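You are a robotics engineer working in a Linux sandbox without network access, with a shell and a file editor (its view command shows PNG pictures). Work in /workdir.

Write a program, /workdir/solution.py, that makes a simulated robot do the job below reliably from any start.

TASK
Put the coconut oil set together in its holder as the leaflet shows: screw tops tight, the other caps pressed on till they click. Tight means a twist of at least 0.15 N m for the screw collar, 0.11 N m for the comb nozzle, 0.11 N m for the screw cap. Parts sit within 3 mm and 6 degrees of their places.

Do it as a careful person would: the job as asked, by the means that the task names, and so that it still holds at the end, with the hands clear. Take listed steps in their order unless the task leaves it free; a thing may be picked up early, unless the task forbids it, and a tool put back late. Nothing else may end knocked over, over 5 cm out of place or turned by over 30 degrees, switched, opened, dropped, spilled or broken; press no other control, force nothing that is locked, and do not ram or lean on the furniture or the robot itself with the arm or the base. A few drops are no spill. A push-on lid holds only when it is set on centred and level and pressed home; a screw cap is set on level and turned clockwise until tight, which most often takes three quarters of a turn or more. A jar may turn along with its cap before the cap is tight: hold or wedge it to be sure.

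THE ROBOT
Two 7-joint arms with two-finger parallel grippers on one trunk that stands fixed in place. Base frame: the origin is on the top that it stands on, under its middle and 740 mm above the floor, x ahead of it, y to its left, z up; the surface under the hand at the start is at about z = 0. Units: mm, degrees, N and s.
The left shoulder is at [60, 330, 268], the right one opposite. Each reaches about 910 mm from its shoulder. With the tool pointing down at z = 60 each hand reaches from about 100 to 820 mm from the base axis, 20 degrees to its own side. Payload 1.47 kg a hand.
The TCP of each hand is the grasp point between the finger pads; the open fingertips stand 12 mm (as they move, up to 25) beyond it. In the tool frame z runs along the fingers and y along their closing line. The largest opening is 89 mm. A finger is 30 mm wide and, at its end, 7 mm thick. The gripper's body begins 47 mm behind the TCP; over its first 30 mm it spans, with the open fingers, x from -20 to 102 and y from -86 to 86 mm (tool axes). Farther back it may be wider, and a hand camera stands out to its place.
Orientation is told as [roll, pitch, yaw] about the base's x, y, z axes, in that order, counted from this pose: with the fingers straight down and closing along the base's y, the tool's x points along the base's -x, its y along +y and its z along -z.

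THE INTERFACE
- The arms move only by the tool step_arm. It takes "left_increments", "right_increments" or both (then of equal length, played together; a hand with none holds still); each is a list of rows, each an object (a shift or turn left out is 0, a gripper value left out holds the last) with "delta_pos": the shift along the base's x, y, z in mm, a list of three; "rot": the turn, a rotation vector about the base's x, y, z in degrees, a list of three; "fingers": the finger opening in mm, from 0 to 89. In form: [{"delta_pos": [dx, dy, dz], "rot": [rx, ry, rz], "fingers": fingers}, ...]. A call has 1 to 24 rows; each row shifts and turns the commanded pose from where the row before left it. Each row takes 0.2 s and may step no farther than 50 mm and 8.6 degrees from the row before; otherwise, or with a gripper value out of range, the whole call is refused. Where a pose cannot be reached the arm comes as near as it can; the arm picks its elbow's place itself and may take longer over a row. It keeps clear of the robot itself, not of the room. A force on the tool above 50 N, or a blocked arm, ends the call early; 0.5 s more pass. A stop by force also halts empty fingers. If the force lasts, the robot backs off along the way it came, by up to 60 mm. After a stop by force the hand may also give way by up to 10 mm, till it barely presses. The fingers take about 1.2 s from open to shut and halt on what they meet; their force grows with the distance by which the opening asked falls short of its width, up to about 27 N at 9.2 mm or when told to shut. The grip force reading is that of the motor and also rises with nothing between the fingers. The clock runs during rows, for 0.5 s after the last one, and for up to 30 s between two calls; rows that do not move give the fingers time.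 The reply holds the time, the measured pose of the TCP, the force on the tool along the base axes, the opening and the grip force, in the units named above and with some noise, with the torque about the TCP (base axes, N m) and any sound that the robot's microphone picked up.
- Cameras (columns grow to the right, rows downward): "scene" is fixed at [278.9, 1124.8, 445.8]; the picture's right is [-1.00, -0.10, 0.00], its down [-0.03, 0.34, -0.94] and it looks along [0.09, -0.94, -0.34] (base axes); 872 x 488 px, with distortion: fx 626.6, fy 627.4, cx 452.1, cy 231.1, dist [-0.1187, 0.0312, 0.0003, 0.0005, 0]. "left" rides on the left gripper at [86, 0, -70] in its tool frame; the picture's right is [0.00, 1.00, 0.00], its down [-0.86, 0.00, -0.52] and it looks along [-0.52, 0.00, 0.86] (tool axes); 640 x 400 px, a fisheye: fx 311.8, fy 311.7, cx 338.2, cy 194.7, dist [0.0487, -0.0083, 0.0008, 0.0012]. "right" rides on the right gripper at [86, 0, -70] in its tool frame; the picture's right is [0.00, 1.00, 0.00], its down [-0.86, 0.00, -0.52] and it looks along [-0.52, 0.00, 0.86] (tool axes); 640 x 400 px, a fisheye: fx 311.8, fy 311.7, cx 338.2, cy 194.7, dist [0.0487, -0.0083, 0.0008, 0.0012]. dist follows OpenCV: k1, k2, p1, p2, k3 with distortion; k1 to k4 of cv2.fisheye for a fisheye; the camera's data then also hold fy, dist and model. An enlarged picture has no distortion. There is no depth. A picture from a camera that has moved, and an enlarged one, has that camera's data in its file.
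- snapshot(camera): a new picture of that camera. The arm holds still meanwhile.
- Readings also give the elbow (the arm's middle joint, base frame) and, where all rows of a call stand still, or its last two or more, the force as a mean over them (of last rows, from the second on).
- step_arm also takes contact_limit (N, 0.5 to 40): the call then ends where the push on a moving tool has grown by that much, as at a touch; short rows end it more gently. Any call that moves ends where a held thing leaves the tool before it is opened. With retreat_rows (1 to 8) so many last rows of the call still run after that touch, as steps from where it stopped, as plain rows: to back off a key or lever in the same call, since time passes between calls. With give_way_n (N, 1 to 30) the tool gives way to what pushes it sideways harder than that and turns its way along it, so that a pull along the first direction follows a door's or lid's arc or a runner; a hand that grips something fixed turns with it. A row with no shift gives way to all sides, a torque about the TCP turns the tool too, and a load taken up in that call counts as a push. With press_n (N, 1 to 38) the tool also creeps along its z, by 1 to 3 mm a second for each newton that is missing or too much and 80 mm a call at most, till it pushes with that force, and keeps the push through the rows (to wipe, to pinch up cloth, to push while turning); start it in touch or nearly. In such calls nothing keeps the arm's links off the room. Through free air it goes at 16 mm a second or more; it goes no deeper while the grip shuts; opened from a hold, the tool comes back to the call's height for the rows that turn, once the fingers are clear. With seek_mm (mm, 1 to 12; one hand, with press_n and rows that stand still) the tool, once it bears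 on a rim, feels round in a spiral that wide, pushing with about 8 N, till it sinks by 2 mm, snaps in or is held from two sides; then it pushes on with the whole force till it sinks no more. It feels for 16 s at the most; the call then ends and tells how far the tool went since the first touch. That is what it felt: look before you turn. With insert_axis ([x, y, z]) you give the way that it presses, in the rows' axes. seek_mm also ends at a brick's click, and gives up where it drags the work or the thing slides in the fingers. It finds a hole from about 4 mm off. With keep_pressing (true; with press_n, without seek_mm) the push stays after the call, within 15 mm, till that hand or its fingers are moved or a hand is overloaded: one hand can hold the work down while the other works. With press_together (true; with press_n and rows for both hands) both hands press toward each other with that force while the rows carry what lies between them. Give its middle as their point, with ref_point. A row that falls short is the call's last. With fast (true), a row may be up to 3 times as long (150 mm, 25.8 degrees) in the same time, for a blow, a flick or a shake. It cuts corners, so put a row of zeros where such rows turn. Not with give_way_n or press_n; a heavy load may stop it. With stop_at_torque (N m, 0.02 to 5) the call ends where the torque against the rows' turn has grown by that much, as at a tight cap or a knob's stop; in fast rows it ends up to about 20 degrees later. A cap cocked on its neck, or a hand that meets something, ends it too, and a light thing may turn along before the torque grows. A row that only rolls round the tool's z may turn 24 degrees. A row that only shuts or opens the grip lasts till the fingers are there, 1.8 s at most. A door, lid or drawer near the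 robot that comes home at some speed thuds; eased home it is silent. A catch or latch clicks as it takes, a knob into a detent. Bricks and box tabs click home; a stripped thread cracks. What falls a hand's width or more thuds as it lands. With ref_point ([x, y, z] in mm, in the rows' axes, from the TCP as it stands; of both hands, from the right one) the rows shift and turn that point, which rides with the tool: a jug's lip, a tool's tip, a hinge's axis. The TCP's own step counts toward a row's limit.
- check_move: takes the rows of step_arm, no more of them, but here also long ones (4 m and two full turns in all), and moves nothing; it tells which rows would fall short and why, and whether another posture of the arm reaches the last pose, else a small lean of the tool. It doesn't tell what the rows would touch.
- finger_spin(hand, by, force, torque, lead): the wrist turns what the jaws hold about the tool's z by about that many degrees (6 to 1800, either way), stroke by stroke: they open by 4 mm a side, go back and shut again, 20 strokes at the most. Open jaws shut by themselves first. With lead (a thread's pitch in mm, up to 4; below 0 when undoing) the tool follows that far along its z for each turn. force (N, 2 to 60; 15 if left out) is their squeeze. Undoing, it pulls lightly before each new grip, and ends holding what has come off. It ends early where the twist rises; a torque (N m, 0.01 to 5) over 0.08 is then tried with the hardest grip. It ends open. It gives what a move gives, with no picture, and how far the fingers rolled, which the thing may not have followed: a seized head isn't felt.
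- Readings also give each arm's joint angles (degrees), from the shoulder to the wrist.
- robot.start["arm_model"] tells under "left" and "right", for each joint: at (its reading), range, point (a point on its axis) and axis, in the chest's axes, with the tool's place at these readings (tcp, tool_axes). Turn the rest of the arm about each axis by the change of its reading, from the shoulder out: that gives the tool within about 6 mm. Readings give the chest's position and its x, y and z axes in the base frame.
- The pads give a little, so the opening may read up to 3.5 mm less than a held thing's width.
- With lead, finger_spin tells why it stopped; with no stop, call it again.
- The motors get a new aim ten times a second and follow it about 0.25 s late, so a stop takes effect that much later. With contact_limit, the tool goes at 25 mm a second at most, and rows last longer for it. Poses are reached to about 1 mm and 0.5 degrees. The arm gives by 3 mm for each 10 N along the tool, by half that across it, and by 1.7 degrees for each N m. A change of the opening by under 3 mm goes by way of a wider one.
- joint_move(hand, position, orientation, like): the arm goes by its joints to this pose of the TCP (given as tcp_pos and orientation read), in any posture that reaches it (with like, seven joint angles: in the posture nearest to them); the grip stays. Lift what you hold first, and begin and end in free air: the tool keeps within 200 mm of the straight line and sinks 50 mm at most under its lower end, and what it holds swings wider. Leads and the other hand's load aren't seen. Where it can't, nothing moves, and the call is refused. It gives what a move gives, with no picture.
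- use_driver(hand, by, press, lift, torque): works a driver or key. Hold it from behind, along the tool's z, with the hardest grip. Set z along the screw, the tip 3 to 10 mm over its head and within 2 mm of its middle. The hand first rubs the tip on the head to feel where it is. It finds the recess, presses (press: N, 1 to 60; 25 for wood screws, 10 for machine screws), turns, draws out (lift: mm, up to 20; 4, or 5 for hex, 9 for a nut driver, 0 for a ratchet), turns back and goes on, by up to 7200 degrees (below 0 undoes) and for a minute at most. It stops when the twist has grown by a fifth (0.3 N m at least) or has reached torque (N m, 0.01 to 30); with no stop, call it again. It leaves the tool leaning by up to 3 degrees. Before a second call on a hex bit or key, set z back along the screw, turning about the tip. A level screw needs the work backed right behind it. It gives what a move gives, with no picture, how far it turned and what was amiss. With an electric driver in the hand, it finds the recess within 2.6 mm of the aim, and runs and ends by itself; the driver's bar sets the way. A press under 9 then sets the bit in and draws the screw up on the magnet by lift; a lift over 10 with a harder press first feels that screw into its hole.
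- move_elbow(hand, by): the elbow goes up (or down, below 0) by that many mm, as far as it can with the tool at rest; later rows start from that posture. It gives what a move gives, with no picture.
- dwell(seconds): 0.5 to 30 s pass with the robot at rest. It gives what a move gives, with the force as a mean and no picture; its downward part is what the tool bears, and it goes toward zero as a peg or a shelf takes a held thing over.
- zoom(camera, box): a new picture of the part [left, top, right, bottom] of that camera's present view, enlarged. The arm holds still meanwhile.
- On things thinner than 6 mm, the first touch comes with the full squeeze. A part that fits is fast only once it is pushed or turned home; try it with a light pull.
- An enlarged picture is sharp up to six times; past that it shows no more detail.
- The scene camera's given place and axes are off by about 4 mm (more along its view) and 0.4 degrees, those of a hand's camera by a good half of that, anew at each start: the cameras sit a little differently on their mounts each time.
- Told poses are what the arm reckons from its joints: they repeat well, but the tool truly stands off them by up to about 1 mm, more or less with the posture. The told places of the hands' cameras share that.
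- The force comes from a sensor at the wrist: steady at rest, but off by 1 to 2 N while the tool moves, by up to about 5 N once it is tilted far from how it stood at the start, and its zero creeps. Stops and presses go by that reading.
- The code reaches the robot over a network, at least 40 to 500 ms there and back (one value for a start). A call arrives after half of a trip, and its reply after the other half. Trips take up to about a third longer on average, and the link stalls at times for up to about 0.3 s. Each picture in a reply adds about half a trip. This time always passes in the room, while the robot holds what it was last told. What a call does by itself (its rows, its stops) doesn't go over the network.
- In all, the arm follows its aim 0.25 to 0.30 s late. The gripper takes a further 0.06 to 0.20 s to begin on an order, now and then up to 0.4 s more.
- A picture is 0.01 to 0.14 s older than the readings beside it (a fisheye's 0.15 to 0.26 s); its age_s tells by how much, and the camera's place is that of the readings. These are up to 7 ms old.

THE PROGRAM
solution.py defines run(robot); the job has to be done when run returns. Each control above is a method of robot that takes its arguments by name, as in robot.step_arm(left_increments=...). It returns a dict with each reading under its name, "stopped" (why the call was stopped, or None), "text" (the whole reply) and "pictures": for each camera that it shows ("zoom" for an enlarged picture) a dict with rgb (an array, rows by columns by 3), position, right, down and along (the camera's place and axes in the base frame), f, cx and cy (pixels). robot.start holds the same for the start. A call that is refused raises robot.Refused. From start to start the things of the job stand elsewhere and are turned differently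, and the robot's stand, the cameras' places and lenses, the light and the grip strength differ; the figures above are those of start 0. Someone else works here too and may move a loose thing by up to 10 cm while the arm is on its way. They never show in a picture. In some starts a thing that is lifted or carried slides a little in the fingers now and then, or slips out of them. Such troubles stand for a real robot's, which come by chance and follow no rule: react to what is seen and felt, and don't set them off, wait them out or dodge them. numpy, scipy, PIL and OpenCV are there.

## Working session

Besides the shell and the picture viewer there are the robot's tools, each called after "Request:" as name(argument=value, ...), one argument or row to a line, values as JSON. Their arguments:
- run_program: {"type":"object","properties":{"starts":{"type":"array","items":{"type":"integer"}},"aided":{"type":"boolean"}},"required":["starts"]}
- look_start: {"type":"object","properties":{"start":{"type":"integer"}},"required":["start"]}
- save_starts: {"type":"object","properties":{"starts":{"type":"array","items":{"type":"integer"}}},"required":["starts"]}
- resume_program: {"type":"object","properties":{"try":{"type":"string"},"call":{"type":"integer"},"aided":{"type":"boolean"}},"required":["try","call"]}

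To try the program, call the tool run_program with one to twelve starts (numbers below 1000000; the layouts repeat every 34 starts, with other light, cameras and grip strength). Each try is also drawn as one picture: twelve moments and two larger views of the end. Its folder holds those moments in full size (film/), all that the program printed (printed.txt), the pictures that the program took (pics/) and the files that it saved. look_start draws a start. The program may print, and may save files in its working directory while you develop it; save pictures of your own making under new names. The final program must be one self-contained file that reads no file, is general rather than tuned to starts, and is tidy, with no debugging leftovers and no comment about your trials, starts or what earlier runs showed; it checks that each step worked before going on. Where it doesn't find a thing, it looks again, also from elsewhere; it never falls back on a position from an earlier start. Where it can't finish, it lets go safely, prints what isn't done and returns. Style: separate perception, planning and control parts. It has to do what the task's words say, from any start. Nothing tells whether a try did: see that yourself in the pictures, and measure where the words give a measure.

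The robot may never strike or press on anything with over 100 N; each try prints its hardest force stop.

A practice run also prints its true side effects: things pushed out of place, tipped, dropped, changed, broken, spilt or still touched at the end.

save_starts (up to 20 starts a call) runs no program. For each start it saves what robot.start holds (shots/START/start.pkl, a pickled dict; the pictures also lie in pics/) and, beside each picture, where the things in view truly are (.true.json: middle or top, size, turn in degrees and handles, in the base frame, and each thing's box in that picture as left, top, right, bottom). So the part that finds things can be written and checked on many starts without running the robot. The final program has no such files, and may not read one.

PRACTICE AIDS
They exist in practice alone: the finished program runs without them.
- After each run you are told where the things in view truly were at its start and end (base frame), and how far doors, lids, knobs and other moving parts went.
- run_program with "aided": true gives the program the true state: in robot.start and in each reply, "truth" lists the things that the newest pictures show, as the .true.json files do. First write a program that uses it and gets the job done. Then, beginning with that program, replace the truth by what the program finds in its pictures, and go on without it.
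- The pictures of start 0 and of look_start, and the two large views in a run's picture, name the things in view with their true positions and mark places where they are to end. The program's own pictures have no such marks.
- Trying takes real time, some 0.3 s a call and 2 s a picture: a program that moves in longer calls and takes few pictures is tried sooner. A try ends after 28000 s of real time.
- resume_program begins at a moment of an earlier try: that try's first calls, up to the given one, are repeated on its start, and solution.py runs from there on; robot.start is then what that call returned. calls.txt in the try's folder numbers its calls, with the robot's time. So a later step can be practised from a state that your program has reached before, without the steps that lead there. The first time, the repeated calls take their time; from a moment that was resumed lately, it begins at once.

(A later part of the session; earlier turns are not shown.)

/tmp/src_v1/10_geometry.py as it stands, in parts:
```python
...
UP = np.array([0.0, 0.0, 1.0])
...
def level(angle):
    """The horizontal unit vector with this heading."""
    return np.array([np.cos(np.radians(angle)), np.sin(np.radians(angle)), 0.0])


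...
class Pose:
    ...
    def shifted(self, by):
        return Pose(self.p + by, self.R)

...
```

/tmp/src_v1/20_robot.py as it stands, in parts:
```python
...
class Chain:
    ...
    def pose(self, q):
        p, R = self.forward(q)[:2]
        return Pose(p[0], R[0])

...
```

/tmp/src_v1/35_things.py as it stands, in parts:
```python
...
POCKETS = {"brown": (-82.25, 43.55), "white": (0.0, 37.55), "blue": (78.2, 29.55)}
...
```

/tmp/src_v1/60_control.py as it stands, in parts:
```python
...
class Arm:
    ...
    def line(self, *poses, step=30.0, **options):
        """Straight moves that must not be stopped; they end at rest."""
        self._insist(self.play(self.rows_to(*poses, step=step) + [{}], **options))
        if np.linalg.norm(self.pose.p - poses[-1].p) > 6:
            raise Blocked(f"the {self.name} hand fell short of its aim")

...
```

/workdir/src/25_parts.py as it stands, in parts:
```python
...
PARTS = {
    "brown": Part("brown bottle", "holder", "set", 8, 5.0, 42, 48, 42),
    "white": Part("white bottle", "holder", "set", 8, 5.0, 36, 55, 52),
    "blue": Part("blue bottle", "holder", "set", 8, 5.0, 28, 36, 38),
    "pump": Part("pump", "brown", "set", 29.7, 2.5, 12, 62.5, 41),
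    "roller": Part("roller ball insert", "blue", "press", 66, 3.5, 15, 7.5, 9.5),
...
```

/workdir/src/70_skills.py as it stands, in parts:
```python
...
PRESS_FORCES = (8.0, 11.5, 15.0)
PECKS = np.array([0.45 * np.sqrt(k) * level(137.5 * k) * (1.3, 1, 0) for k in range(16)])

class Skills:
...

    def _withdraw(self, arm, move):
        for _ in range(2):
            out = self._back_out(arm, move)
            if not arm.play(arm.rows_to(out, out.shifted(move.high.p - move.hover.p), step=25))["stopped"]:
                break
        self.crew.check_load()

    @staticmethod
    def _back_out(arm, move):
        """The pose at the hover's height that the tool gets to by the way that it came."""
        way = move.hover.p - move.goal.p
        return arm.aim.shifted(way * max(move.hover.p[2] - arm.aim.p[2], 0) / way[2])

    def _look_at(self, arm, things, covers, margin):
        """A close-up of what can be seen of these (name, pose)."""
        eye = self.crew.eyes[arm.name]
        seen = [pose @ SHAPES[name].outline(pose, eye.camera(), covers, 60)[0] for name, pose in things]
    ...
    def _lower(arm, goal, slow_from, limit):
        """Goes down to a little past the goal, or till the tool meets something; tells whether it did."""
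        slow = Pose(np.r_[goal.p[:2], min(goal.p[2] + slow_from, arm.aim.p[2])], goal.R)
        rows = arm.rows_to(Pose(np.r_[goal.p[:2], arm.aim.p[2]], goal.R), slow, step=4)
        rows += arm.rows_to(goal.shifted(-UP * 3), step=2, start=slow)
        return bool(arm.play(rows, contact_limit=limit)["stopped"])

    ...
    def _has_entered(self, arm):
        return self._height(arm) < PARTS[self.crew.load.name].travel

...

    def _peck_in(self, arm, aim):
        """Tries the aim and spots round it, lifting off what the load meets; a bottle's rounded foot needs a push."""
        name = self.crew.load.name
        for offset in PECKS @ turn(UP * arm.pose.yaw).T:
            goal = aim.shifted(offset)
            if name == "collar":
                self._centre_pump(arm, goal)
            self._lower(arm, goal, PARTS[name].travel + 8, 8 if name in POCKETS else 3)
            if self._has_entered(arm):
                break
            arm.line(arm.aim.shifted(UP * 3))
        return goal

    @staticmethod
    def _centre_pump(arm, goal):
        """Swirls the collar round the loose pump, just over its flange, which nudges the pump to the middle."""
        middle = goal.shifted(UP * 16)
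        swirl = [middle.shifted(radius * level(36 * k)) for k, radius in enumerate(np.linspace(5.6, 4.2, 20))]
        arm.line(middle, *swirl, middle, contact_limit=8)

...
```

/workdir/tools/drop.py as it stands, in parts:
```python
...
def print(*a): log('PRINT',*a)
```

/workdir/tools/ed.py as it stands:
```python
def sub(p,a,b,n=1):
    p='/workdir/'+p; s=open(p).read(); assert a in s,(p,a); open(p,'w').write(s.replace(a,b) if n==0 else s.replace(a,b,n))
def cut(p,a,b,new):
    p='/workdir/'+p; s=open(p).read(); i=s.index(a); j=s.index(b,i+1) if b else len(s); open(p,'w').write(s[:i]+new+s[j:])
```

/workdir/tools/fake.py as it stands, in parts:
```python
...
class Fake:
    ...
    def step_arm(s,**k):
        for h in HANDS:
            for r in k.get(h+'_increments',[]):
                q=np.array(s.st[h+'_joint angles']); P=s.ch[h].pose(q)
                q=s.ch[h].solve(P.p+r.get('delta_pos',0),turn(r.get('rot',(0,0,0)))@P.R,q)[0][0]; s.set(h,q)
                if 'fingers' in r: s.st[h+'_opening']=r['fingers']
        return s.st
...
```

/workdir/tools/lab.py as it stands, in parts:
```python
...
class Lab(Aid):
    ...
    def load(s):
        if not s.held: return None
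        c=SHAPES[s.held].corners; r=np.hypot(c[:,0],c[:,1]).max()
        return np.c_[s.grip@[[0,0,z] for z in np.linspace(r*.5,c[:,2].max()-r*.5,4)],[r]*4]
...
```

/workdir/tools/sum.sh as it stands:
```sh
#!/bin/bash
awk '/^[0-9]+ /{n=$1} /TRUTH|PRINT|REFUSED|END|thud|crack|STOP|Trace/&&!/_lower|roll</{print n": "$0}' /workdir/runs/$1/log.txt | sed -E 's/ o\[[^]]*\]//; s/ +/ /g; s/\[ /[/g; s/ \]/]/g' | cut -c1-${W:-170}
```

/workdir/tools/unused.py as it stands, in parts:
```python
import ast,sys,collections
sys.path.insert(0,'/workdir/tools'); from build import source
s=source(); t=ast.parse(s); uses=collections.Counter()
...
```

```bash
cd /workdir && for r in runs/029* runs/033* runs/034* runs/036* runs/037*; do [ -f $r/log.txt ] && sed -E 's/\[ +/[/g; s/ +/ /g' $r/log.txt | awk -v r=$(basename $r) '/fit .* in_hand/{ if(c>0) print last,w,c,substr(r,3,1) substr(r,10); c=0; last=$2} /_lower<_peck_in/{c++; m=$0; sub(/.* w /,"",m); split(m,a," "); w=a[1]} END{if(c>0) print last,w,c,substr(r,3,1) substr(r,10)}'; done | grep "^hood\|^cap\|^nozzle\|^collar" | sort -k1,1 -k2,2n | awk '{k=$1" "$2; if(k!=p){printf "\n%s:",k; p=k} printf " %s",$3}'
```

```text
cap 22.3: 1 16
cap 22.4: 1 1 1 1 1 1
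cap 22.5: 1
cap 22.7: 1 1 1 1 2 2 2
cap 22.8: 1 1 1 1 1 1 1 1 1 2 2 5 5
cap 22.9: 1 1 1 1 1 5
collar 25.9: 1 1 2 5
collar 26.0: 1 1 1
collar 26.1: 1
collar 26.4: 1 1 1 1 2 2 5 5
collar 26.5: 1 2 2
collar 26.6: 1 1 2
collar 26.7: 1 1 2
collar 26.8: 1 1 1 2 7
collar 26.9: 1 1 1 1 2 3
hood 25.5: 1 3
hood 25.6: 2
hood 25.7: 1
hood 25.9: 1 1 1 16 16 2 2 3 5 8
hood 26.0: 1 1 1 1 1 1 2 2 2
hood 26.1: 2 4
hood 26.2: 1 1
hood 26.3: 1 2 2
hood 26.4: 1 1 1 1 1 16 16 2 3 8
hood 26.5: 1
nozzle 26.2: 1 8
nozzle 26.3: 1
nozzle 26.4: 1 1
nozzle 26.6: 1 1
nozzle 26.7: 1 1 1 1 1 1 1
nozzle 26.8: 1 1 1 1 1 1 1 1 1 1 1 1 2
nozzle 26.9: 1 1 1 1 1 1 1 2 8 8
```

```bash
cd /workdir && grep -E "^34[5-9] " runs/037_start45/log.txt | cut -c1-200; sed -n 345,350p runs/037_start45/calls.txt | cut -c1-260; cp solution.py /tmp/harness_v2.py; cat > solution.py <<'E'
import numpy as np
def run(robot):
    s=robot.start; p=np.array(s['left_tcp_pos']); print(p,s['left_orientation'],s['left_opening'])
    z0=p[2]
    def peck(tag,limit=3):
        r=robot.step_arm(left_increments=[{'delta_pos':[0,0,-2]}]*9,contact_limit=limit)
        q=np.array(r['left_tcp_pos']); print(tag,q,r['left_orientation'],r['left_ft_force'],bool(r['stopped']),r.get('heard'))
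        robot.step_arm(left_increments=[{'delta_pos':[p[0]-q[0],p[1]-q[1],z0-q[2]]},{}])
        return q[2]
    for k in range(9):
        peck(f'yaw {4*k}')
        robot.step_arm(left_increments=[{'rot':[0,0,4]},{}])
    for k in range(3): peck('hard',7)
E
```

```text
345 661s step_ l line<_hovering<__enter__ p[312.3 426.5 180.3] o[  -0.2   -0.1 -177.3] F[0.1 0.1 0.2] Mz 0.01 w 25.9
346 0s zoom l look<_take_aim<fit pic64
347 663s step_ l line<_insert<_bring_home p[313.7 425.9 170.3] o[  -0.2   -0.1 -177.3] F[-0.2 -0.2  0.1] Mz 0.00 w 25.9 miss[ 0.4 -0.8 32. ]
348 666s step_ l _lower<_peck_in<_insert p[314.1 426.3 143.2] o[  -0.2   -0.1 -177.3] F[-0.1  0.1  0.8] Mz 0.00 w 25.9 miss[ 0.8 -0.4  4.9] STOP stopped in row 12 (left hand): the force on the tool ch
349 668s step_ l line<_peck_in<_insert p[314.  426.  146.3] o[  -0.2   -0.1 -177.3] F[ 0.   0.3 -0.4] Mz 0.00 w 25.9 miss[ 0.7 -0.7  8. ]
345 660.6 s step_arm
346 661.0 s zoom
347 663.1 s step_arm
348 666.3 s step_arm
349 667.6 s step_arm
350 669.6 s step_arm
```

```bash
cd /workdir && python3 - <<'E'
s=open('solution.py').read()
s=s.replace("    z0=p[2]\n","    z0=p[2]; robot.step_arm(left_increments=[{'delta_pos':[-0.7,0.7,0]},{}]); p=p+[-0.7,0.7,0]\n").replace("]*9,contact","]*4,contact")
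open('solution.py','w').write(s)
E
```

```text
(no output)
```

Request:
resume_program(
  try="037_start45",
  call=349,
  aided=true,
)

```text
start 45: the program ran to its end; ended at 717 s after 34 calls; force stops 0; side effects: oil hood is still touched; picture: runs/038_start45/film.png
truly, at the start (base frame, mm): marble bottle holder middle [361.0, 361.0, 16.0], turned -54.0 degrees; brown square bottle middle [302.0, 234.0, 44.0], turned -80.0 degrees; white square bottle middle [523.0, 372.0, 49.0], turned 84.0 degrees; blue square bottle middle [477.0, 425.0, 36.0], turned -96.0 degrees; pump middle [231.0, 40.0, 50.0], turned -135.0 degrees; screw collar middle [436.0, 126.0, 10.0], turned -37.0 degrees; pump button middle [278.0, -10.0, 8.0], turned 84.0 degrees; pump hood middle [138.0, 207.0, 17.0], turned -15.0 degrees; comb nozzle middle [297.0, 126.0, 36.0], turned -83.0 degrees; tip cap middle [683.0, 367.0, 8.0], turned 175.0 degrees; roller ball insert middle [195.0, 243.0, 10.0], turned 93.0 degrees; screw cap middle [86.0, 87.0, 15.0], turned -145.0 degrees; leaflet middle [539.0, -20.0, 133.0], turned -140.0 degrees
truly, at the end (base frame, mm): marble bottle holder middle [361.0, 361.0, 16.0], turned -54.0 degrees; brown square bottle middle [313.0, 427.0, 52.0], turned -54.0 degrees; white square bottle middle [362.0, 361.0, 57.0], turned 35.0 degrees; blue square bottle middle [408.0, 298.0, 44.0], turned -145.0 degrees; pump middle [312.0, 427.0, 79.0], turned -61.0 degrees; screw collar middle [313.0, 427.0, 95.0], turned 128.0 degrees; pump button middle [312.0, 427.0, 122.0], turned 120.0 degrees; pump hood middle [313.0, 426.0, 126.0], turned 114.0 degrees; comb nozzle middle [358.0, 362.0, 131.0], turned 166.0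 degrees; tip cap middle [362.0, 361.0, 165.0], turned 178.0 degrees; roller ball insert middle [408.0, 298.0, 84.0], turned 144.0 degrees; screw cap middle [408.0, 298.0, 83.0], turned -11.0 degrees; leaflet middle [539.0, -20.0, 133.0], turned -140.0 degrees
[314.  426.  146.3] [-0.2, -0.1, -177.3] 25.9
yaw 0 [313.8 426.9 143.1] [-0.2, -0.1, -177.3] [-0.2, 0.0, 0.7] True None
yaw 4 [312.7 426.7 138.5] [-0.2, -0.1, -173.4] [-0.4, 0.3, 0.8] True None
yaw 8 [312.9 426.6 138.8] [-0.2, -0.1, -169.5] [0.0, 0.1, 0.4] False None
yaw 12 [314.1 427.3 143.5] [-0.2, -0.1, -165.5] [-0.5, 0.1, 1.1] True None
yaw 16 [312.7 426.3 138.5] [-0.2, -0.1, -161.4] [0.0, 0.1, 1.6] True None
yaw 20 [313.2 426.3 138.6] [0.0, -0.3, -157.3] [-0.2, 0.6, 0.3] False None
yaw 24 [314.1 427.3 143.2] [0.0, -0.3, -153.4] [-0.2, 0.2, 0.5] True None
yaw 28 [312.9 426.9 138.6] [0.1, -0.3, -149.5] [0.0, 0.1, 0.1] True None
yaw 32 [313.6 426.8 143.1] [0.1, -0.3, -145.4] [0.1, -0.2, 0.6] True None
hard [313.  426.4 138.7] [0.0, -0.3, -141.4] [0.0, 0.5, 1.3] False None
hard [313.1 426.4 138.6] [0.0, -0.3, -141.4] [0.0, 0.1, 1.9] False None
hard [314.  427.3 143.3] [0.1, -0.3, -141.4] [-0.5, 0.0, 0.9] True None
```

```bash
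cd /workdir && cp /tmp/harness_v2.py solution.py && cat > /tmp/peck.py <<'E'
import numpy as np
rng=np.random.default_rng(0)
lv=lambda a:np.array([np.cos(np.radians(a)),np.sin(np.radians(a))])
SP=np.array([0.45*np.sqrt(k)*lv(137.5*k)*(1.3,1) for k in range(16)])
def spiral(e,r,sc,N):
    for k,o in enumerate(SP[:N]):
        if np.linalg.norm(o+rng.normal(0,sc,2)-e)<r: return k+1
def bayes(w,s,keep):
    G=np.array([0.17*np.sqrt(k)*lv(137.5*k) for k in range(220)])
    def f(e,r,sc,N):
        odds=1/(1+(np.linalg.norm(G,axis=1)/s)**2)**1.5
        for k in range(N):
            o=G[np.argmax(odds)]; m=o+rng.normal(0,sc,2)
            if np.linalg.norm(m-e)<r: return k+1
            odds=odds*(1-keep*np.exp(-(np.linalg.norm(G-m,axis=1)/w)**2))
    return f
for sig,r in((0.5,0.45),(1.0,0.45),(1.0,0.8),(1.5,0.9)):
    E=rng.normal(0,sig,(1500,2))
    for name,f,N in [('spiral',spiral,16)]+[(f'w{w} s{s} k{k} N{N}',bayes(w,s,k),N) for w,s,k,N in((.6,.8,.95,16),(.6,.8,.95,24),(.5,.8,.95,24),(.75,.8,.95,24),(.6,.5,.95,24),(.6,1.2,.95,24))]:
        R=[f(e,r,0.35,N) for e in E]; ok=[x for x in R if x]
        print(sig,r,name,f'fail {1-len(ok)/len(R):.3f} mean {np.mean(ok):.1f}')
E
python3 /tmp/peck.py
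```

```text
0.5 0.45 spiral fail 0.365 mean 3.1
0.5 0.45 w0.6 s0.8 k0.95 N16 fail 0.087 mean 4.2
0.5 0.45 w0.6 s0.8 k0.95 N24 fail 0.053 mean 4.8
0.5 0.45 w0.5 s0.8 k0.95 N24 fail 0.036 mean 4.9
0.5 0.45 w0.75 s0.8 k0.95 N24 fail 0.135 mean 4.3
0.5 0.45 w0.6 s0.5 k0.95 N24 fail 0.042 mean 4.8
0.5 0.45 w0.6 s1.2 k0.95 N24 fail 0.090 mean 4.7
1.0 0.45 spiral fail 0.447 mean 6.1
1.0 0.45 w0.6 s0.8 k0.95 N16 fail 0.376 mean 6.8
1.0 0.45 w0.6 s0.8 k0.95 N24 fail 0.261 mean 9.0
1.0 0.45 w0.5 s0.8 k0.95 N24 fail 0.275 mean 9.0
1.0 0.45 w0.75 s0.8 k0.95 N24 fail 0.281 mean 8.1
1.0 0.45 w0.6 s0.5 k0.95 N24 fail 0.269 mean 9.3
1.0 0.45 w0.6 s1.2 k0.95 N24 fail 0.275 mean 8.6
1.0 0.8 spiral fail 0.111 mean 4.6
1.0 0.8 w0.6 s0.8 k0.95 N16 fail 0.153 mean 4.3
1.0 0.8 w0.6 s0.8 k0.95 N24 fail 0.066 mean 5.8
1.0 0.8 w0.5 s0.8 k0.95 N24 fail 0.103 mean 5.9
1.0 0.8 w0.75 s0.8 k0.95 N24 fail 0.035 mean 5.5
1.0 0.8 w0.6 s0.5 k0.95 N24 fail 0.091 mean 5.8
1.0 0.8 w0.6 s1.2 k0.95 N24 fail 0.048 mean 5.7
1.5 0.9 spiral fail 0.250 mean 6.0
1.5 0.9 w0.6 s0.8 k0.95 N16 fail 0.339 mean 5.8
1.5 0.9 w0.6 s0.8 k0.95 N24 fail 0.237 mean 7.6
1.5 0.9 w0.5 s0.8 k0.95 N24 fail 0.298 mean 7.6
1.5 0.9 w0.75 s0.8 k0.95 N24 fail 0.171 mean 7.6
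1.5 0.9 w0.6 s0.5 k0.95 N24 fail 0.256 mean 7.8
1.5 0.9 w0.6 s1.2 k0.95 N24 fail 0.211 mean 7.4
```

```bash
cd /workdir && python3 - <<'E'
import sys; sys.path.insert(0,'/workdir/tools')
from ed import *
S='src/70_skills.py'
sub(S,"PECKS = np.array([0.45 * np.sqrt(k) * level(137.5 * k) * (1.3, 1, 0) for k in range(16)])",
"PECKS = np.array([0.17 * np.sqrt(k) * level(137.5 * k) for k in range(220)])\nAIMING_ERROR = 0.8\nMOUTH_PLAY = 0.6")
cut(S,"    def _peck_in(self, arm, aim):","    @staticmethod\n    def _centre_pump",'''    def _peck_in(self, arm, aim):
        """Lowers the load at the likeliest spot round the aim; each touch on a rim rules out the spots near it."""
        name = self.crew.load.name
        odds = np.hypot(np.linalg.norm(PECKS, axis=1), AIMING_ERROR) ** -3
        for _ in range(24):
            goal = aim.shifted(PECKS[np.argmax(odds)])
            if name == "collar":
                self._centre_pump(arm, goal)
            self._lower(arm, goal, PARTS[name].travel + 8, 8 if name in POCKETS else 3)
            if self._has_entered(arm):
                break
            apart = np.linalg.norm((aim.p + PECKS - arm.pose.p)[:, :2], axis=1)
            odds *= 1 - 0.95 * np.exp(-(apart / MOUTH_PLAY) ** 2)
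            arm.line(arm.aim.shifted(UP * 3))
        return goal

''')
E
sed -n '/def _insert/,/def _press(/p' src/70_skills.py; python3 tools/build.py tools/dbg.py; grep -h "_lower<_peck_in" runs/037*/log.txt | grep -E " w (4[0-9]|3[5-9]|2[78])\.. " | sed -E 's/\[ +/[/g; s/ +/ /g; s/.* w / /; s/STOP.*/S/' | tr '\n' ';'
```

```text
    def _insert(self, arm):
        """Lowers the load till it bears on its seat, not on a rim; returns the tool pose that has it home."""
        _, name, grip, _ = self.crew.load
        seat, yaw = self.world.seat(name), (arm.pose @ grip).yaw
        if name in POCKETS:
            yaw += wrap(seat.yaw - yaw, 90)
        goal = Pose.upright(seat.p, yaw) @ grip.inverse()
        entry = self.world.top(self.world.in_line_with(seat.p) + [PARTS[name].onto]) - seat.p[2] + 3
        if self._height(arm) > entry:
            arm.line(goal.shifted(UP * self._height(arm)), goal.shifted(UP * entry), step=10)
        goal = self._peck_in(arm, goal)
        if not self._has_entered(arm):
            raise Blocked("it came down on a rim")
        return goal

    def _peck_in(self, arm, aim):
        """Lowers the load at the likeliest spot round the aim; each touch on a rim rules out the spots near it."""
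        name = self.crew.load.name
        odds = np.hypot(np.linalg.norm(PECKS, axis=1), AIMING_ERROR) ** -3
        for _ in range(24):
            goal = aim.shifted(PECKS[np.argmax(odds)])
            if name == "collar":
                self._centre_pump(arm, goal)
            self._lower(arm, goal, PARTS[name].travel + 8, 8 if name in POCKETS else 3)
            if self._has_entered(arm):
                break
            apart = np.linalg.norm((aim.p + PECKS - arm.pose.p)[:, :2], axis=1)
            odds *= 1 - 0.95 * np.exp(-(apart / MOUTH_PLAY) ** 2)
            arm.line(arm.aim.shifted(UP * 3))
        return goal

    @staticmethod
    def _centre_pump(arm, goal):
        """Swirls the collar round the loose pump, just over its flange, which nudges the pump to the middle."""
        middle = goal.shifted(UP * 16)
        swirl = [middle.shifted(radius * level(36 * k)) for k, radius in enumerate(np.linspace(5.6, 4.2, 20))]
        arm.line(middle, *swirl, middle, contact_limit=8)

    def _press(self, arm, goal, clicks):
2830 lines
 42.0 miss[0.4 -0.1 0.2] S; 36.0 miss[0.9 -0.1 0.3] S; 28.0 miss[0.3 -0.7 -0.4]; 42.1 miss[0. 0.2 22.1] S; 42.1 miss[-0.1 0. -0.1]; 36.0 miss[0.3 0.3 -0.2]; 28.1 miss[0.1 0.1 -0.3]; 42.1 miss[0.1 -0.8 0.5] S; 36.0 miss[1.1 0.1 0.7] S; 28.1 miss[0.6 0.1 0.6] S; 41.9 miss[0.3 0.1 0. ]; 35.8 miss[0.1 -0.2 0.3]; 28.2 miss[-0.1 -0.2 0.1] S; 42.0 miss[0. 0. 0.1] S; 36.0 miss[-0.3 -0.1 0.5]; 28.0 miss[0.2 -0.3 0.1] S; 41.9 miss[-0.1 -0.7 21.1] S; 41.9 miss[0.2 0.9 -0.3]; 36.0 miss[0.2 0.1 21.8] S; 36.0 miss[-0.3 0.6 0.3]; 27.9 miss[-0.4 -0.1 -0.4];
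```

Request:
run_program(
  starts=[45,54,55,56,57,58,59,60,61,83],
  aided=true,
)

```text
start 45: the program ran to its end; ended at 720 s after 373 calls; force stops 0; side effects: none; picture: runs/039_start45/film.png
truly, at the start (base frame, mm): marble bottle holder middle [361.0, 361.0, 16.0], turned -54.0 degrees; brown square bottle middle [302.0, 234.0, 44.0], turned -80.0 degrees; white square bottle middle [523.0, 372.0, 49.0], turned 84.0 degrees; blue square bottle middle [477.0, 425.0, 36.0], turned -96.0 degrees; pump middle [231.0, 40.0, 50.0], turned -135.0 degrees; screw collar middle [436.0, 126.0, 10.0], turned -37.0 degrees; pump button middle [278.0, -10.0, 8.0], turned 84.0 degrees; pump hood middle [138.0, 207.0, 17.0], turned -15.0 degrees; comb nozzle middle [297.0, 126.0, 36.0], turned -83.0 degrees; tip cap middle [683.0, 367.0, 8.0], turned 175.0 degrees; roller ball insert middle [195.0, 243.0, 10.0], turned 93.0 degrees; screw cap middle [86.0, 87.0, 15.0], turned -145.0 degrees; leaflet middle [539.0, -20.0, 133.0], turned -140.0 degrees
truly, at the end (base frame, mm): marble bottle holder middle [361.0, 361.0, 16.0], turned -54.0 degrees; brown square bottle middle [313.0, 427.0, 52.0], turned -54.0 degrees; white square bottle middle [361.0, 361.0, 57.0], turned 35.0 degrees; blue square bottle middle [408.0, 298.0, 44.0], turned -145.0 degrees; pump middle [313.0, 427.0, 79.0], turned -94.0 degrees; screw collar middle [313.0, 427.0, 95.0], turned 130.0 degrees; pump button middle [313.0, 427.0, 122.0], turned 120.0 degrees; pump hood middle [313.0, 427.0, 117.0], turned 70.0 degrees; comb nozzle middle [358.0, 363.0, 131.0], turned 147.0 degrees; tip cap middle [361.0, 361.0, 165.0], turned -177.0 degrees; roller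 ball insert middle [408.0, 298.0, 84.0], turned 128.0 degrees; screw cap middle [408.0, 298.0, 83.0], turned 5.0 degrees; leaflet middle [539.0, -20.0, 133.0], turned -140.0 degrees
The set is put together.

start 54: the program ran to its end; ended at 598 s after 323 calls; force stops 0; side effects: none; picture: runs/039_start54/film.png
truly, at the start (base frame, mm): marble bottle holder middle [278.0, -142.0, 16.0], turned -116.0 degrees; brown square bottle middle [104.0, 71.0, 44.0], turned 129.0 degrees; white square bottle middle [191.0, -32.0, 49.0], turned -140.0 degrees; blue square bottle middle [214.0, 115.0, 36.0], turned -37.0 degrees; pump middle [526.0, -335.0, 50.0], turned -45.0 degrees; screw collar middle [409.0, -262.0, 10.0], turned 170.0 degrees; pump button middle [561.0, -508.0, 8.0], turned -79.0 degrees; pump hood middle [498.0, -404.0, 17.0], turned 69.0 degrees; comb nozzle middle [403.0, -328.0, 36.0], turned 129.0 degrees; tip cap middle [100.0, -28.0, 8.0], turned 77.0 degrees; roller ball insert middle [452.0, -307.0, 10.0], turned 86.0 degrees; screw cap middle [339.0, -456.0, 15.0], turned 178.0 degrees; leaflet middle [550.0, -20.0, 133.0], turned -54.0 degrees
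truly, at the end (base frame, mm): marble bottle holder middle [278.0, -142.0, 16.0], turned -116.0 degrees; brown square bottle middle [315.0, -69.0, 52.0], turned 154.0 degrees; white square bottle middle [278.0, -142.0, 57.0], turned -117.0 degrees; blue square bottle middle [243.0, -212.0, 44.0], turned -118.0 degrees; pump middle [314.0, -70.0, 79.0], turned -17.0 degrees; screw collar middle [315.0, -69.0, 95.0], turned -43.0 degrees; pump button middle [314.0, -70.0, 122.0], turned -15.0 degrees; pump hood middle [315.0, -69.0, 117.0], turned 75.0 degrees; comb nozzle middle [282.0, -142.0, 131.0], turned 4.0 degrees; tip cap middle [278.0, -142.0, 165.0], turned -50.0 degrees; roller ball insert middle [243.0, -212.0, 84.0], turned 103.0 degrees; screw cap middle [243.0, -212.0, 83.0], turned 26.0 degrees; leaflet middle [550.0, -20.0, 133.0], turned -54.0 degrees
The set is put together.

start 55: the program ran to its end; ended at 623 s after 364 calls; force stops 0; side effects: none; picture: runs/039_start55/film.png
truly, at the start (base frame, mm): marble bottle holder middle [241.0, -183.0, 16.0], turned 137.0 degrees; brown square bottle middle [271.0, -77.0, 44.0], turned 76.0 degrees; white square bottle middle [162.0, 72.0, 49.0], turned 148.0 degrees; blue square bottle middle [90.0, 79.0, 36.0], turned -132.0 degrees; pump middle [455.0, -264.0, 50.0], turned -45.0 degrees; screw collar middle [427.0, -173.0, 10.0], turned 117.0 degrees; pump button middle [294.0, -461.0, 8.0], turned 60.0 degrees; pump hood middle [403.0, -309.0, 17.0], turned -18.0 degrees; comb nozzle middle [216.0, 20.0, 36.0], turned -31.0 degrees; tip cap middle [322.0, -116.0, 8.0], turned -1.0 degrees; roller ball insert middle [331.0, -313.0, 10.0], turned -30.0 degrees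; screw cap middle [556.0, -343.0, 15.0], turned 109.0 degrees; leaflet middle [524.0, -38.0, 133.0], turned -41.0 degrees
truly, at the end (base frame, mm): marble bottle holder middle [241.0, -183.0, 16.0], turned 137.0 degrees; brown square bottle middle [300.0, -240.0, 52.0], turned 46.0 degrees; white square bottle middle [241.0, -183.0, 57.0], turned 136.0 degrees; blue square bottle middle [184.0, -129.0, 44.0], turned -44.0 degrees; pump middle [301.0, -239.0, 79.0], turned 126.0 degrees; screw collar middle [300.0, -240.0, 95.0], turned -122.0 degrees; pump button middle [301.0, -239.0, 122.0], turned 107.0 degrees; pump hood middle [300.0, -240.0, 117.0], turned 12.0 degrees; comb nozzle middle [242.0, -179.0, 131.0], turned 77.0 degrees; tip cap middle [241.0, -183.0, 165.0], turned -11.0 degrees; screw cap middle [184.0, -129.0, 83.0], turned 2.0 degrees; leaflet middle [524.0, -38.0, 133.0], turned -41.0 degrees
pump hood: it is not where it was
The set is put together.

start 56: the program ran to its end; ended at 929 s after 475 calls; force stops 0; side effects: none; picture: runs/039_start56/film.png
truly, at the start (base frame, mm): marble bottle holder middle [248.0, 318.0, 16.0], turned 54.0 degrees; brown square bottle middle [558.0, 513.0, 44.0], turned -153.0 degrees; white square bottle middle [429.0, 313.0, 49.0], turned 68.0 degrees; blue square bottle middle [382.0, 174.0, 36.0], turned 31.0 degrees; pump middle [231.0, 40.0, 50.0], turned -135.0 degrees; screw collar middle [114.0, 18.0, 10.0], turned -62.0 degrees; pump button middle [321.0, 233.0, 8.0], turned 82.0 degrees; pump hood middle [201.0, -156.0, 17.0], turned 31.0 degrees; comb nozzle middle [464.0, 364.0, 36.0], turned 161.0 degrees; tip cap middle [528.0, 280.0, 8.0], turned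 94.0 degrees; roller ball insert middle [272.0, 139.0, 10.0], turned -175.0 degrees; screw cap middle [153.0, 137.0, 15.0], turned 92.0 degrees; leaflet middle [568.0, 65.0, 133.0], turned -135.0 degrees
truly, at the end (base frame, mm): marble bottle holder middle [248.0, 318.0, 16.0], turned 54.0 degrees; brown square bottle middle [200.0, 252.0, 52.0], turned 54.0 degrees; white square bottle middle [248.0, 318.0, 57.0], turned -36.0 degrees; blue square bottle middle [293.0, 381.0, 44.0], turned 143.0 degrees; pump middle [200.0, 252.0, 79.0], turned 168.0 degrees; screw collar middle [200.0, 252.0, 95.0], turned -9.0 degrees; pump button middle [200.0, 252.0, 122.0], turned 1.0 degrees; pump hood middle [200.0, 252.0, 117.0], turned 36.0 degrees; comb nozzle middle [252.0, 317.0, 131.0], turned -8.0 degrees; tip cap middle [248.0, 318.0, 165.0], turned 93.0 degrees; roller ball insert middle [293.0, 381.0, 84.0], turned -108.0 degrees; screw cap middle [293.0, 381.0, 83.0], turned -132.0 degrees; leaflet middle [568.0, 65.0, 133.0], turned -135.0 degrees
brown bottle: it slipped out of the fingers
brown bottle: it slipped out of the fingers
The set is put together.

start 57: the program ran to its end; ended at 635 s after 336 calls; force stops 0; side effects: none; picture: runs/039_start57/film.png
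truly, at the start (base frame, mm): marble bottle holder middle [218.0, 210.0, 16.0], turned -133.0 degrees; brown square bottle middle [337.0, 210.0, 44.0], turned -127.0 degrees; white square bottle middle [440.0, 211.0, 49.0], turned -172.0 degrees; blue square bottle middle [439.0, 520.0, 36.0], turned -114.0 degrees; pump middle [231.0, 40.0, 50.0], turned -135.0 degrees; screw collar middle [410.0, 320.0, 10.0], turned -122.0 degrees; pump button middle [291.0, 160.0, 8.0], turned -118.0 degrees; pump hood middle [393.0, 102.0, 17.0], turned -55.0 degrees; comb nozzle middle [560.0, 269.0, 36.0], turned -128.0 degrees; tip cap middle [492.0, 174.0, 8.0], turned 82.0 degrees; roller ball insert middle [241.0, 112.0, 10.0], turned 54.0 degrees; screw cap middle [387.0, 164.0, 15.0], turned -78.0 degrees; leaflet middle [633.0, 90.0, 133.0], turned -139.0 degrees
truly, at the end (base frame, mm): marble bottle holder middle [218.0, 210.0, 16.0], turned -133.0 degrees; brown square bottle middle [274.0, 270.0, 52.0], turned 137.0 degrees; white square bottle middle [218.0, 210.0, 57.0], turned 137.0 degrees; blue square bottle middle [164.0, 153.0, 44.0], turned 136.0 degrees; pump middle [273.0, 270.0, 79.0], turned -96.0 degrees; screw collar middle [274.0, 270.0, 95.0], turned -14.0 degrees; pump button middle [273.0, 270.0, 122.0], turned -56.0 degrees; pump hood middle [274.0, 270.0, 117.0], turned -24.0 degrees; comb nozzle middle [220.0, 206.0, 131.0], turned -63.0 degrees; tip cap middle [218.0, 210.0, 165.0], turned 47.0 degrees; roller ball insert middle [164.0, 153.0, 84.0], turned 70.0 degrees; screw cap middle [164.0, 153.0, 83.0], turned 69.0 degrees; leaflet middle [633.0, 90.0, 133.0], turned -139.0 degrees
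The set is put together.

start 58: the program ran to its end; ended at 582 s after 337 calls; force stops 0; side effects: none; picture: runs/039_start58/film.png
truly, at the start (base frame, mm): marble bottle holder middle [372.0, -275.0, 16.0], turned 44.0 degrees; brown square bottle middle [473.0, -404.0, 44.0], turned -98.0 degrees; white square bottle middle [296.0, -119.0, 49.0], turned 13.0 degrees; blue square bottle middle [174.0, -293.0, 36.0], turned 29.0 degrees; pump middle [526.0, -335.0, 50.0], turned -45.0 degrees; screw collar middle [289.0, -436.0, 10.0], turned 70.0 degrees; pump button middle [412.0, -418.0, 8.0], turned 132.0 degrees; pump hood middle [360.0, -491.0, 17.0], turned 68.0 degrees; comb nozzle middle [195.0, -103.0, 36.0], turned -78.0 degrees; tip cap middle [142.0, 32.0, 8.0], turned -96.0 degrees; roller ball insert middle [632.0, -443.0, 10.0], turned 129.0 degrees; screw cap middle [575.0, -578.0, 15.0], turned 144.0 degrees; leaflet middle [578.0, -42.0, 133.0], turned -55.0 degrees
truly, at the end (base frame, mm): marble bottle holder middle [372.0, -275.0, 16.0], turned 44.0 degrees; brown square bottle middle [313.0, -332.0, 52.0], turned 43.0 degrees; white square bottle middle [371.0, -275.0, 57.0], turned 44.0 degrees; blue square bottle middle [428.0, -221.0, 44.0], turned -47.0 degrees; pump middle [313.0, -332.0, 79.0], turned -114.0 degrees; screw collar middle [313.0, -332.0, 95.0], turned -71.0 degrees; pump button middle [313.0, -332.0, 122.0], turned 146.0 degrees; pump hood middle [313.0, -332.0, 117.0], turned 104.0 degrees; comb nozzle middle [375.0, -277.0, 131.0], turned -22.0 degrees; tip cap middle [371.0, -275.0, 165.0], turned 126.0 degrees; screw cap middle [428.0, -221.0, 83.0], turned -27.0 degrees
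The set is put together.

start 59: the program ran to its end; ended at 1209 s after 606 calls; force stops 0; side effects: oil lid on the floor; oil roll bottle is still touched; oil roller is still touched; picture: runs/039_start59/film.png
truly, at the start (base frame, mm): marble bottle holder middle [128.0, -94.0, 16.0], turned -97.0 degrees; brown square bottle middle [162.0, 228.0, 44.0], turned -112.0 degrees; white square bottle middle [482.0, 315.0, 49.0], turned 16.0 degrees; blue square bottle middle [288.0, 221.0, 36.0], turned -9.0 degrees; pump middle [285.0, -259.0, 50.0], turned -90.0 degrees; screw collar middle [286.0, -473.0, 10.0], turned 12.0 degrees; pump button middle [354.0, -191.0, 8.0], turned -79.0 degrees; pump hood middle [17.0, -189.0, 17.0], turned -57.0 degrees; comb nozzle middle [276.0, 124.0, 36.0], turned -118.0 degrees; tip cap middle [227.0, 157.0, 8.0], turned -17.0 degrees; roller ball insert middle [241.0, -126.0, 10.0], turned -27.0 degrees; leaflet middle [504.0, -98.0, 133.0], turned -95.0 degrees
truly, at the end (base frame, mm): marble bottle holder middle [128.0, -94.0, 16.0], turned -97.0 degrees; brown square bottle middle [458.0, -465.0, 44.0], turned 95.0 degrees; white square bottle middle [127.0, -94.0, 57.0], turned -97.0 degrees; blue square bottle middle [386.0, -146.0, 334.0], turned -145.0 degrees; pump middle [457.0, -462.0, 72.0], turned -179.0 degrees; screw collar middle [286.0, -473.0, 10.0], turned 12.0 degrees; pump button middle [354.0, -191.0, 8.0], turned -79.0 degrees; pump hood middle [17.0, -189.0, 17.0], turned -57.0 degrees; comb nozzle middle [276.0, 124.0, 36.0], turned -118.0 degrees; tip cap middle [227.0, 157.0, 8.0], turned -17.0 degrees; roller ball insert middle [414.0, -126.0, 357.0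], turned -138.0 degrees; leaflet middle [551.0, -109.0, 133.0], turned -99.0 degrees
screw cap: the right hand fell short of its aim
screw cap: the right hand fell short of its aim
screw cap: the right hand fell short of its aim
screw cap: the right hand fell short of its aim
screw cap: it slipped out of the fingers
screw cap: it slipped out of the fingers
screw cap: it is not where it was
screw cap: the fingers did not get it
screw cap: it is not where it was
screw cap: the left arm was stopped on its way
screw cap: the right arm was stopped on its way
screw cap: the right arm was stopped on its way
screw cap: the right arm was stopped on its way
screw cap: the right arm was stopped on its way
screw cap: the right arm was stopped on its way
screw cap: the right arm was stopped on its way
screw cap: it is not where it was
screw cap: it is not where it was
screw cap: the fingers did not get it
screw cap: there is no way to set it down
screw cap: there is no way to set it down
screw cap: there is no way to set it down
screw cap: there is no way to set it down
Giving up: the screw cap does not get home
Not done: screw cap, screw collar, comb nozzle, tip cap, pump button, pump hood

start 60: the program ran to its end; ended at 576 s after 348 calls; force stops 0; side effects: none; picture: runs/039_start60/film.png
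truly, at the start (base frame, mm): marble bottle holder middle [370.0, -229.0, 16.0], turned 128.0 degrees; brown square bottle middle [174.0, -190.0, 44.0], turned -117.0 degrees; white square bottle middle [486.0, -142.0, 49.0], turned -3.0 degrees; blue square bottle middle [179.0, -78.0, 36.0], turned 61.0 degrees; pump middle [526.0, -335.0, 50.0], turned -45.0 degrees; screw collar middle [486.0, -417.0, 10.0], turned -113.0 degrees; pump button middle [442.0, -182.0, 8.0], turned 7.0 degrees; pump hood middle [357.0, -441.0, 17.0], turned -13.0 degrees; comb nozzle middle [176.0, 24.0, 36.0], turned 46.0 degrees; tip cap middle [218.0, -278.0, 8.0], turned 84.0 degrees; roller ball insert middle [656.0, -432.0, 10.0], turned 13.0 degrees; screw cap middle [321.0, -396.0, 15.0], turned 170.0 degrees; leaflet middle [569.0, -16.0, 133.0], turned -43.0 degrees
truly, at the end (base frame, mm): marble bottle holder middle [370.0, -229.0, 16.0], turned 128.0 degrees; brown square bottle middle [420.0, -294.0, 52.0], turned 37.0 degrees; white square bottle middle [370.0, -229.0, 57.0], turned 38.0 degrees; blue square bottle middle [322.0, -168.0, 44.0], turned 36.0 degrees; screw collar middle [420.0, -294.0, 95.0], turned 1.0 degrees; pump button middle [420.0, -294.0, 122.0], turned -60.0 degrees; pump hood middle [420.0, -294.0, 117.0], turned 18.0 degrees; comb nozzle middle [366.0, -229.0, 131.0], turned 167.0 degrees; tip cap middle [370.0, -229.0, 165.0], turned 128.0 degrees; screw cap middle [322.0, -168.0, 83.0], turned 32.0 degrees; leaflet middle [569.0, -16.0, 133.0], turned -43.0 degrees
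The set is put together.

start 61: the program ran to its end; ended at 819 s after 405 calls; force stops 0; side effects: none; picture: runs/039_start61/film.png
truly, at the start (base frame, mm): marble bottle holder middle [349.0, 243.0, 16.0], turned -137.0 degrees; brown square bottle middle [258.0, 404.0, 44.0], turned -94.0 degrees; white square bottle middle [703.0, 301.0, 49.0], turned 34.0 degrees; blue square bottle middle [427.0, 202.0, 36.0], turned 4.0 degrees; pump middle [231.0, 40.0, 50.0], turned -135.0 degrees; screw collar middle [285.0, -88.0, 10.0], turned 63.0 degrees; pump button middle [48.0, 95.0, 8.0], turned 56.0 degrees; pump hood middle [146.0, 175.0, 17.0], turned -150.0 degrees; comb nozzle middle [326.0, 107.0, 36.0], turned -55.0 degrees; tip cap middle [223.0, 327.0, 8.0], turned 85.0 degrees; roller ball insert middle [207.0, 220.0, 10.0], turned -167.0 degrees; screw cap middle [172.0, 79.0, 15.0], turned 12.0 degrees; leaflet middle [532.0, 106.0, 133.0], turned -134.0 degrees
truly, at the end (base frame, mm): marble bottle holder middle [349.0, 243.0, 16.0], turned -137.0 degrees; brown square bottle middle [409.0, 298.0, 52.0], turned -138.0 degrees; white square bottle middle [349.0, 243.0, 57.0], turned -138.0 degrees; blue square bottle middle [292.0, 190.0, 44.0], turned -49.0 degrees; screw collar middle [409.0, 298.0, 95.0], turned -118.0 degrees; pump hood middle [409.0, 298.0, 117.0], turned -78.0 degrees; comb nozzle middle [353.0, 243.0, 131.0], turned 11.0 degrees; tip cap middle [349.0, 243.0, 165.0], turned 22.0 degrees; screw cap middle [292.0, 190.0, 83.0], turned 169.0 degrees
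The set is put together.

start 83: the program ran to its end; ended at 1280 s after 735 calls; force stops 0; side effects: none; picture: runs/039_start83/film.png
truly, at the start (base frame, mm): marble bottle holder middle [184.0, 257.0, 16.0], turned -142.0 degrees; brown square bottle middle [407.0, 315.0, 44.0], turned 106.0 degrees; white square bottle middle [514.0, 276.0, 49.0], turned -118.0 degrees; blue square bottle middle [552.0, 442.0, 36.0], turned 35.0 degrees; pump middle [160.0, -31.0, 50.0], turned -135.0 degrees; screw collar middle [32.0, -155.0, 10.0], turned -2.0 degrees; pump button middle [192.0, 131.0, 8.0], turned 50.0 degrees; pump hood middle [232.0, 3.0, 17.0], turned 103.0 degrees; comb nozzle middle [403.0, 209.0, 36.0], turned -118.0 degrees; tip cap middle [340.0, 152.0, 8.0], turned -52.0 degrees; roller ball insert middle [297.0, -19.0, 10.0], turned -51.0 degrees; leaflet middle [464.0, -88.0, 133.0], turned -129.0 degrees
truly, at the end (base frame, mm): marble bottle holder middle [184.0, 257.0, 16.0], turned -142.0 degrees; brown square bottle middle [249.0, 308.0, 52.0], turned 37.0 degrees; white square bottle middle [185.0, 257.0, 57.0], turned 128.0 degrees; blue square bottle middle [123.0, 209.0, 44.0], turned -143.0 degrees; pump middle [248.0, 308.0, 79.0], turned -149.0 degrees; screw collar middle [249.0, 308.0, 95.0], turned 66.0 degrees; pump button middle [192.0, 131.0, 8.0], turned 50.0 degrees; pump hood middle [232.0, 3.0, 17.0], turned 103.0 degrees; comb nozzle middle [184.0, 261.0, 136.0], turned 105.0 degrees; tip cap middle [340.0, 152.0, 8.0], turned -52.0 degrees; screw cap middle [123.0, 209.0, 83.0], turned -116.0 degrees; leaflet middle [464.0, -88.0, 133.0], turned -129.0 degrees
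screw cap: the wrist has no room to turn it
screw cap: it does not get tight
comb nozzle: the wrist has no room to turn it
comb nozzle: the wrist has no room to turn it
comb nozzle: the wrist has no room to turn it
comb nozzle: the wrist has no room to turn it
comb nozzle: the wrist has no room to turn it
comb nozzle: the wrist has no room to turn it
comb nozzle: the wrist has no room to turn it
comb nozzle: the wrist has no room to turn it
comb nozzle: the wrist has no room to turn it
comb nozzle: the wrist has no room to turn it
comb nozzle: the wrist has no room to turn it
comb nozzle: the wrist has no room to turn it
comb nozzle: the wrist has no room to turn it
comb nozzle: the wrist has no room to turn it
comb nozzle: the wrist has no room to turn it
comb nozzle: the wrist has no room to turn it
comb nozzle: the wrist has no room to turn it
comb nozzle: the wrist has no room to turn it
comb nozzle: the wrist has no room to turn it
comb nozzle: the wrist has no room to turn it
comb nozzle: the wrist has no room to turn it
comb nozzle: the wrist has no room to turn it
comb nozzle: the wrist has no room to turn it
comb nozzle: the wrist has no room to turn it
Giving up: the comb nozzle does not get home
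Not done: comb nozzle, tip cap, pump button, pump hood
```

```bash
cd /workdir; W=130 tools/sum.sh 039_start59 | grep -v "REFUSED" | uniq -f1 -c | cut -c1-150 | head -70
```

```text
      4 156: PRINT screw cap: the right hand fell short of its aim
      1 185: 185 340s joint r _hop<joints<_reach p[468.8 -404.1 401.7] F[0.5 0.3 -0.1] Mz -0.01 w 0.0 dq 21 HEARD thud STOP stopped (right
      1 185: PRINT screw cap: it slipped out of the fingers
      1 185: TRUTH moved cap [-242. -696. -380.] -> [-1213. -336. -718.] [-734.0, -703.0] -29.0
      1 186: 186 342s step_ r fingers<check_load<put_on p[468. -405.9 402.1] F[0.1 -0.3 0.1] Mz -0.02 w 50.4 HEARD thud, thud, thud
      1 186: TRUTH moved cap [-1213. -336. -718.] -> [-1215. -338. -722.] [-740.0, -704.0] -31.0
      1 188: TRUTH moved cap [-1212. -337. -722.] -> [-1216. -333. -724.] [-739.0, -709.0] -26.0
      1 252: TRUTH moved blue [119. -171. 44.] -> [120. -170. 133.] [96.0, 171.0] 8.0
      1 252: TRUTH moved roller [119. -171. 84.] -> [120. -166. 173.] [163.0, 183.0] 10.0
      1 254: TRUTH moved blue [120. -170. 133.] -> [374. -60. 14.] [0.0, 28.0] 123.0
      1 254: TRUTH moved roller [120. -166. 173.] -> [353. -93. 14.] [6.0, 22.0] 148.0
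      1 255: 255 470s joint l _hop<joints<_reach p[442. 289.7 144.6] F[-0.6 -0.1 0.4] Mz 0.02 w 0.0 dq 1 HEARD thud STOP stopped (left han
      1 255: PRINT screw cap: it slipped out of the fingers
      1 265: PRINT screw cap: it is not where it was
      1 290: TRUTH moved brown [138. -12. 52.] -> [142. 6. 144.] [95.0, 194.0] -97.0
      1 290: TRUTH moved pump [137. -12. 80.] -> [146. 15. 170.] [128.0, 213.0] -23.0
      1 291: TRUTH moved brown [142. 6. 144.] -> [442. -173. 279.] [234.0, 325.0] -153.0
      1 291: TRUTH moved pump [146. 15. 170.] -> [443. -174. 307.] [265.0, 349.0] -77.0
      1 292: TRUTH moved brown [442. -173. 279.] -> [387. -498. 265.] [216.0, 313.0] 127.0
      1 292: TRUTH moved pump [443. -174. 307.] -> [384. -494. 292.] [249.0, 335.0] -157.0
      1 293: TRUTH moved brown [387. -498. 265.] -> [419. -492. 134.] [85.0, 184.0] 146.0
      1 293: TRUTH moved pump [384. -494. 292.] -> [409. -490. 160.] [117.0, 204.0] -138.0
      1 294: TRUTH moved brown [419. -492. 134.] -> [420. -492. 49.] [-1.0, 98.0] 146.0
      1 294: TRUTH moved pump [409. -490. 160.] -> [410. -490. 75.] [31.0, 118.0] -138.0
      1 297: TRUTH moved brown [420. -492. 49.] -> [425. -497. 44.] [0.0, 88.0] 136.0
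      1 297: TRUTH moved pump [411. -491. 76.] -> [428. -498. 72.] [30.0, 113.0] -125.0
      1 304: TRUTH moved brown [426. -496. 44.] -> [451. -481. 44.] [0.0, 88.0] 113.0
      1 304: TRUTH moved pump [429. -497. 72.] -> [448. -482. 72.] [30.0, 113.0] -148.0
      1 305: TRUTH moved brown [451. -481. 44.] -> [459. -468. 44.] [0.0, 88.0] 97.0
      1 305: TRUTH moved pump [448. -482. 72.] -> [456. -469. 72.] [30.0, 113.0] -165.0
      1 308: PRINT screw cap: the fingers did not get it
      1 317: PRINT screw cap: it is not where it was
      1 326: 326 600s step_ l line<_grip<take p[365.3 -67.2 52.6] F[0.1 0. 1.5] Mz 0.03 w 37.1 STOP stopped in row 4 (left hand): the forc
      1 327: PRINT screw cap: the left arm was stopped on its way
      1 426: 426 811s step_ r line<_hovering<__enter__ p[473.4 -491.4 113.3] F[0.5 -1. 2.1] Mz -0.01 w 36.8 STOP stopped in row 2 (right h
      1 427: PRINT screw cap: the right arm was stopped on its way
      1 430: 430 820s step_ r line<_hovering<__enter__ p[473.7 -491.2 97.9] F[0.2 -0.9 1.9] Mz -0.01 w 36.8 STOP stopped in row 3 (right h
      1 431: PRINT screw cap: the right arm was stopped on its way
      1 434: 434 828s step_ r line<_hovering<__enter__ p[472.7 -491.4 125.3] F[-0.5 -0.7 0.8] Mz 0.00 w 36.8 STOP stopped in row 2 (right 
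      1 435: PRINT screw cap: the right arm was stopped on its way
      1 438: 438 837s step_ r line<_hovering<__enter__ p[472.4 -491. 97.9] F[-0.3 -0.1 1.1] Mz -0.02 w 37.1 STOP stopped in row 3 (right h
      1 439: PRINT screw cap: the right arm was stopped on its way
      1 441: TRUTH moved pump [457. -467. 72.] -> [457. -462. 72.] [30.0, 113.0] -174.0
      1 442: 442 846s step_ r line<_hovering<__enter__ p[472.7 -491.8 116.5] F[-0.5 -0.6 1.5] Mz 0.00 w 37.1 STOP stopped in row 2 (right 
      1 443: PRINT screw cap: the right arm was stopped on its way
      1 446: 446 856s step_ r line<_hovering<__enter__ p[472.9 -491.3 111.7] F[-0.4 -0.6 2.] Mz -0.01 w 37.1 STOP stopped in row 3 (right 
      1 447: PRINT screw cap: the right arm was stopped on its way
      2 452: PRINT screw cap: it is not where it was
      1 552: TRUTH moved blue [375. -60. 14.] -> [393. -74. 14.] [0.0, 28.0] -36.0
      1 552: TRUTH moved roller [353. -93. 14.] -> [368. -105. 14.] [6.0, 22.0] 141.0
      1 552: TRUTH moved leaflet [505. -98. 133.] -> [517. -101. 133.] [0.0, 265.0] -96.0
      1 553: TRUTH moved blue [393. -74. 14.] -> [407. -65. 14.] [0.0, 28.0] 43.0
      1 553: TRUTH moved roller [368. -105. 14.] -> [379. -92. 14.] [6.0, 22.0] 134.0
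      1 553: TRUTH moved leaflet [517. -101. 133.] -> [532. -102. 133.] [0.0, 265.0] -98.0
      1 556: PRINT screw cap: the fingers did not get it
      1 603: TRUTH moved blue [408. -64. 14.] -> [422. -65. 14.] [0.0, 28.0] -167.0
      1 603: TRUTH moved roller [379. -92. 14.] -> [382. -66. 14.] [6.0, 22.0] 93.0
      1 603: TRUTH moved leaflet [532. -102. 133.] -> [551. -109. 133.] [0.0, 265.0] -99.0
      1 604: TRUTH moved blue [422. -65. 14.] -> [404. -65. 135.] [120.0, 149.0] 17.0
      1 604: TRUTH moved roller [382. -66. 14.] -> [363. -66. 135.] [127.0, 143.0] 94.0
      4 605: PRINT screw cap: there is no way to set it down
      1 605: PRINT Giving up: the screw cap does not get home
      1 605: TRUTH moved blue [404. -65. 135.] -> [386. -146. 334.] [302.0, 366.0] -145.0
      1 605: TRUTH moved roller [363. -66. 135.] -> [414. -126. 357.] [345.0, 369.0] -138.0
      1 606: PRINT Not done: screw cap, screw collar, comb nozzle, tip cap, pump button, pump hood
      1 606: END calls 606 pics 325 cpu 573 real 2043 MB 279
```

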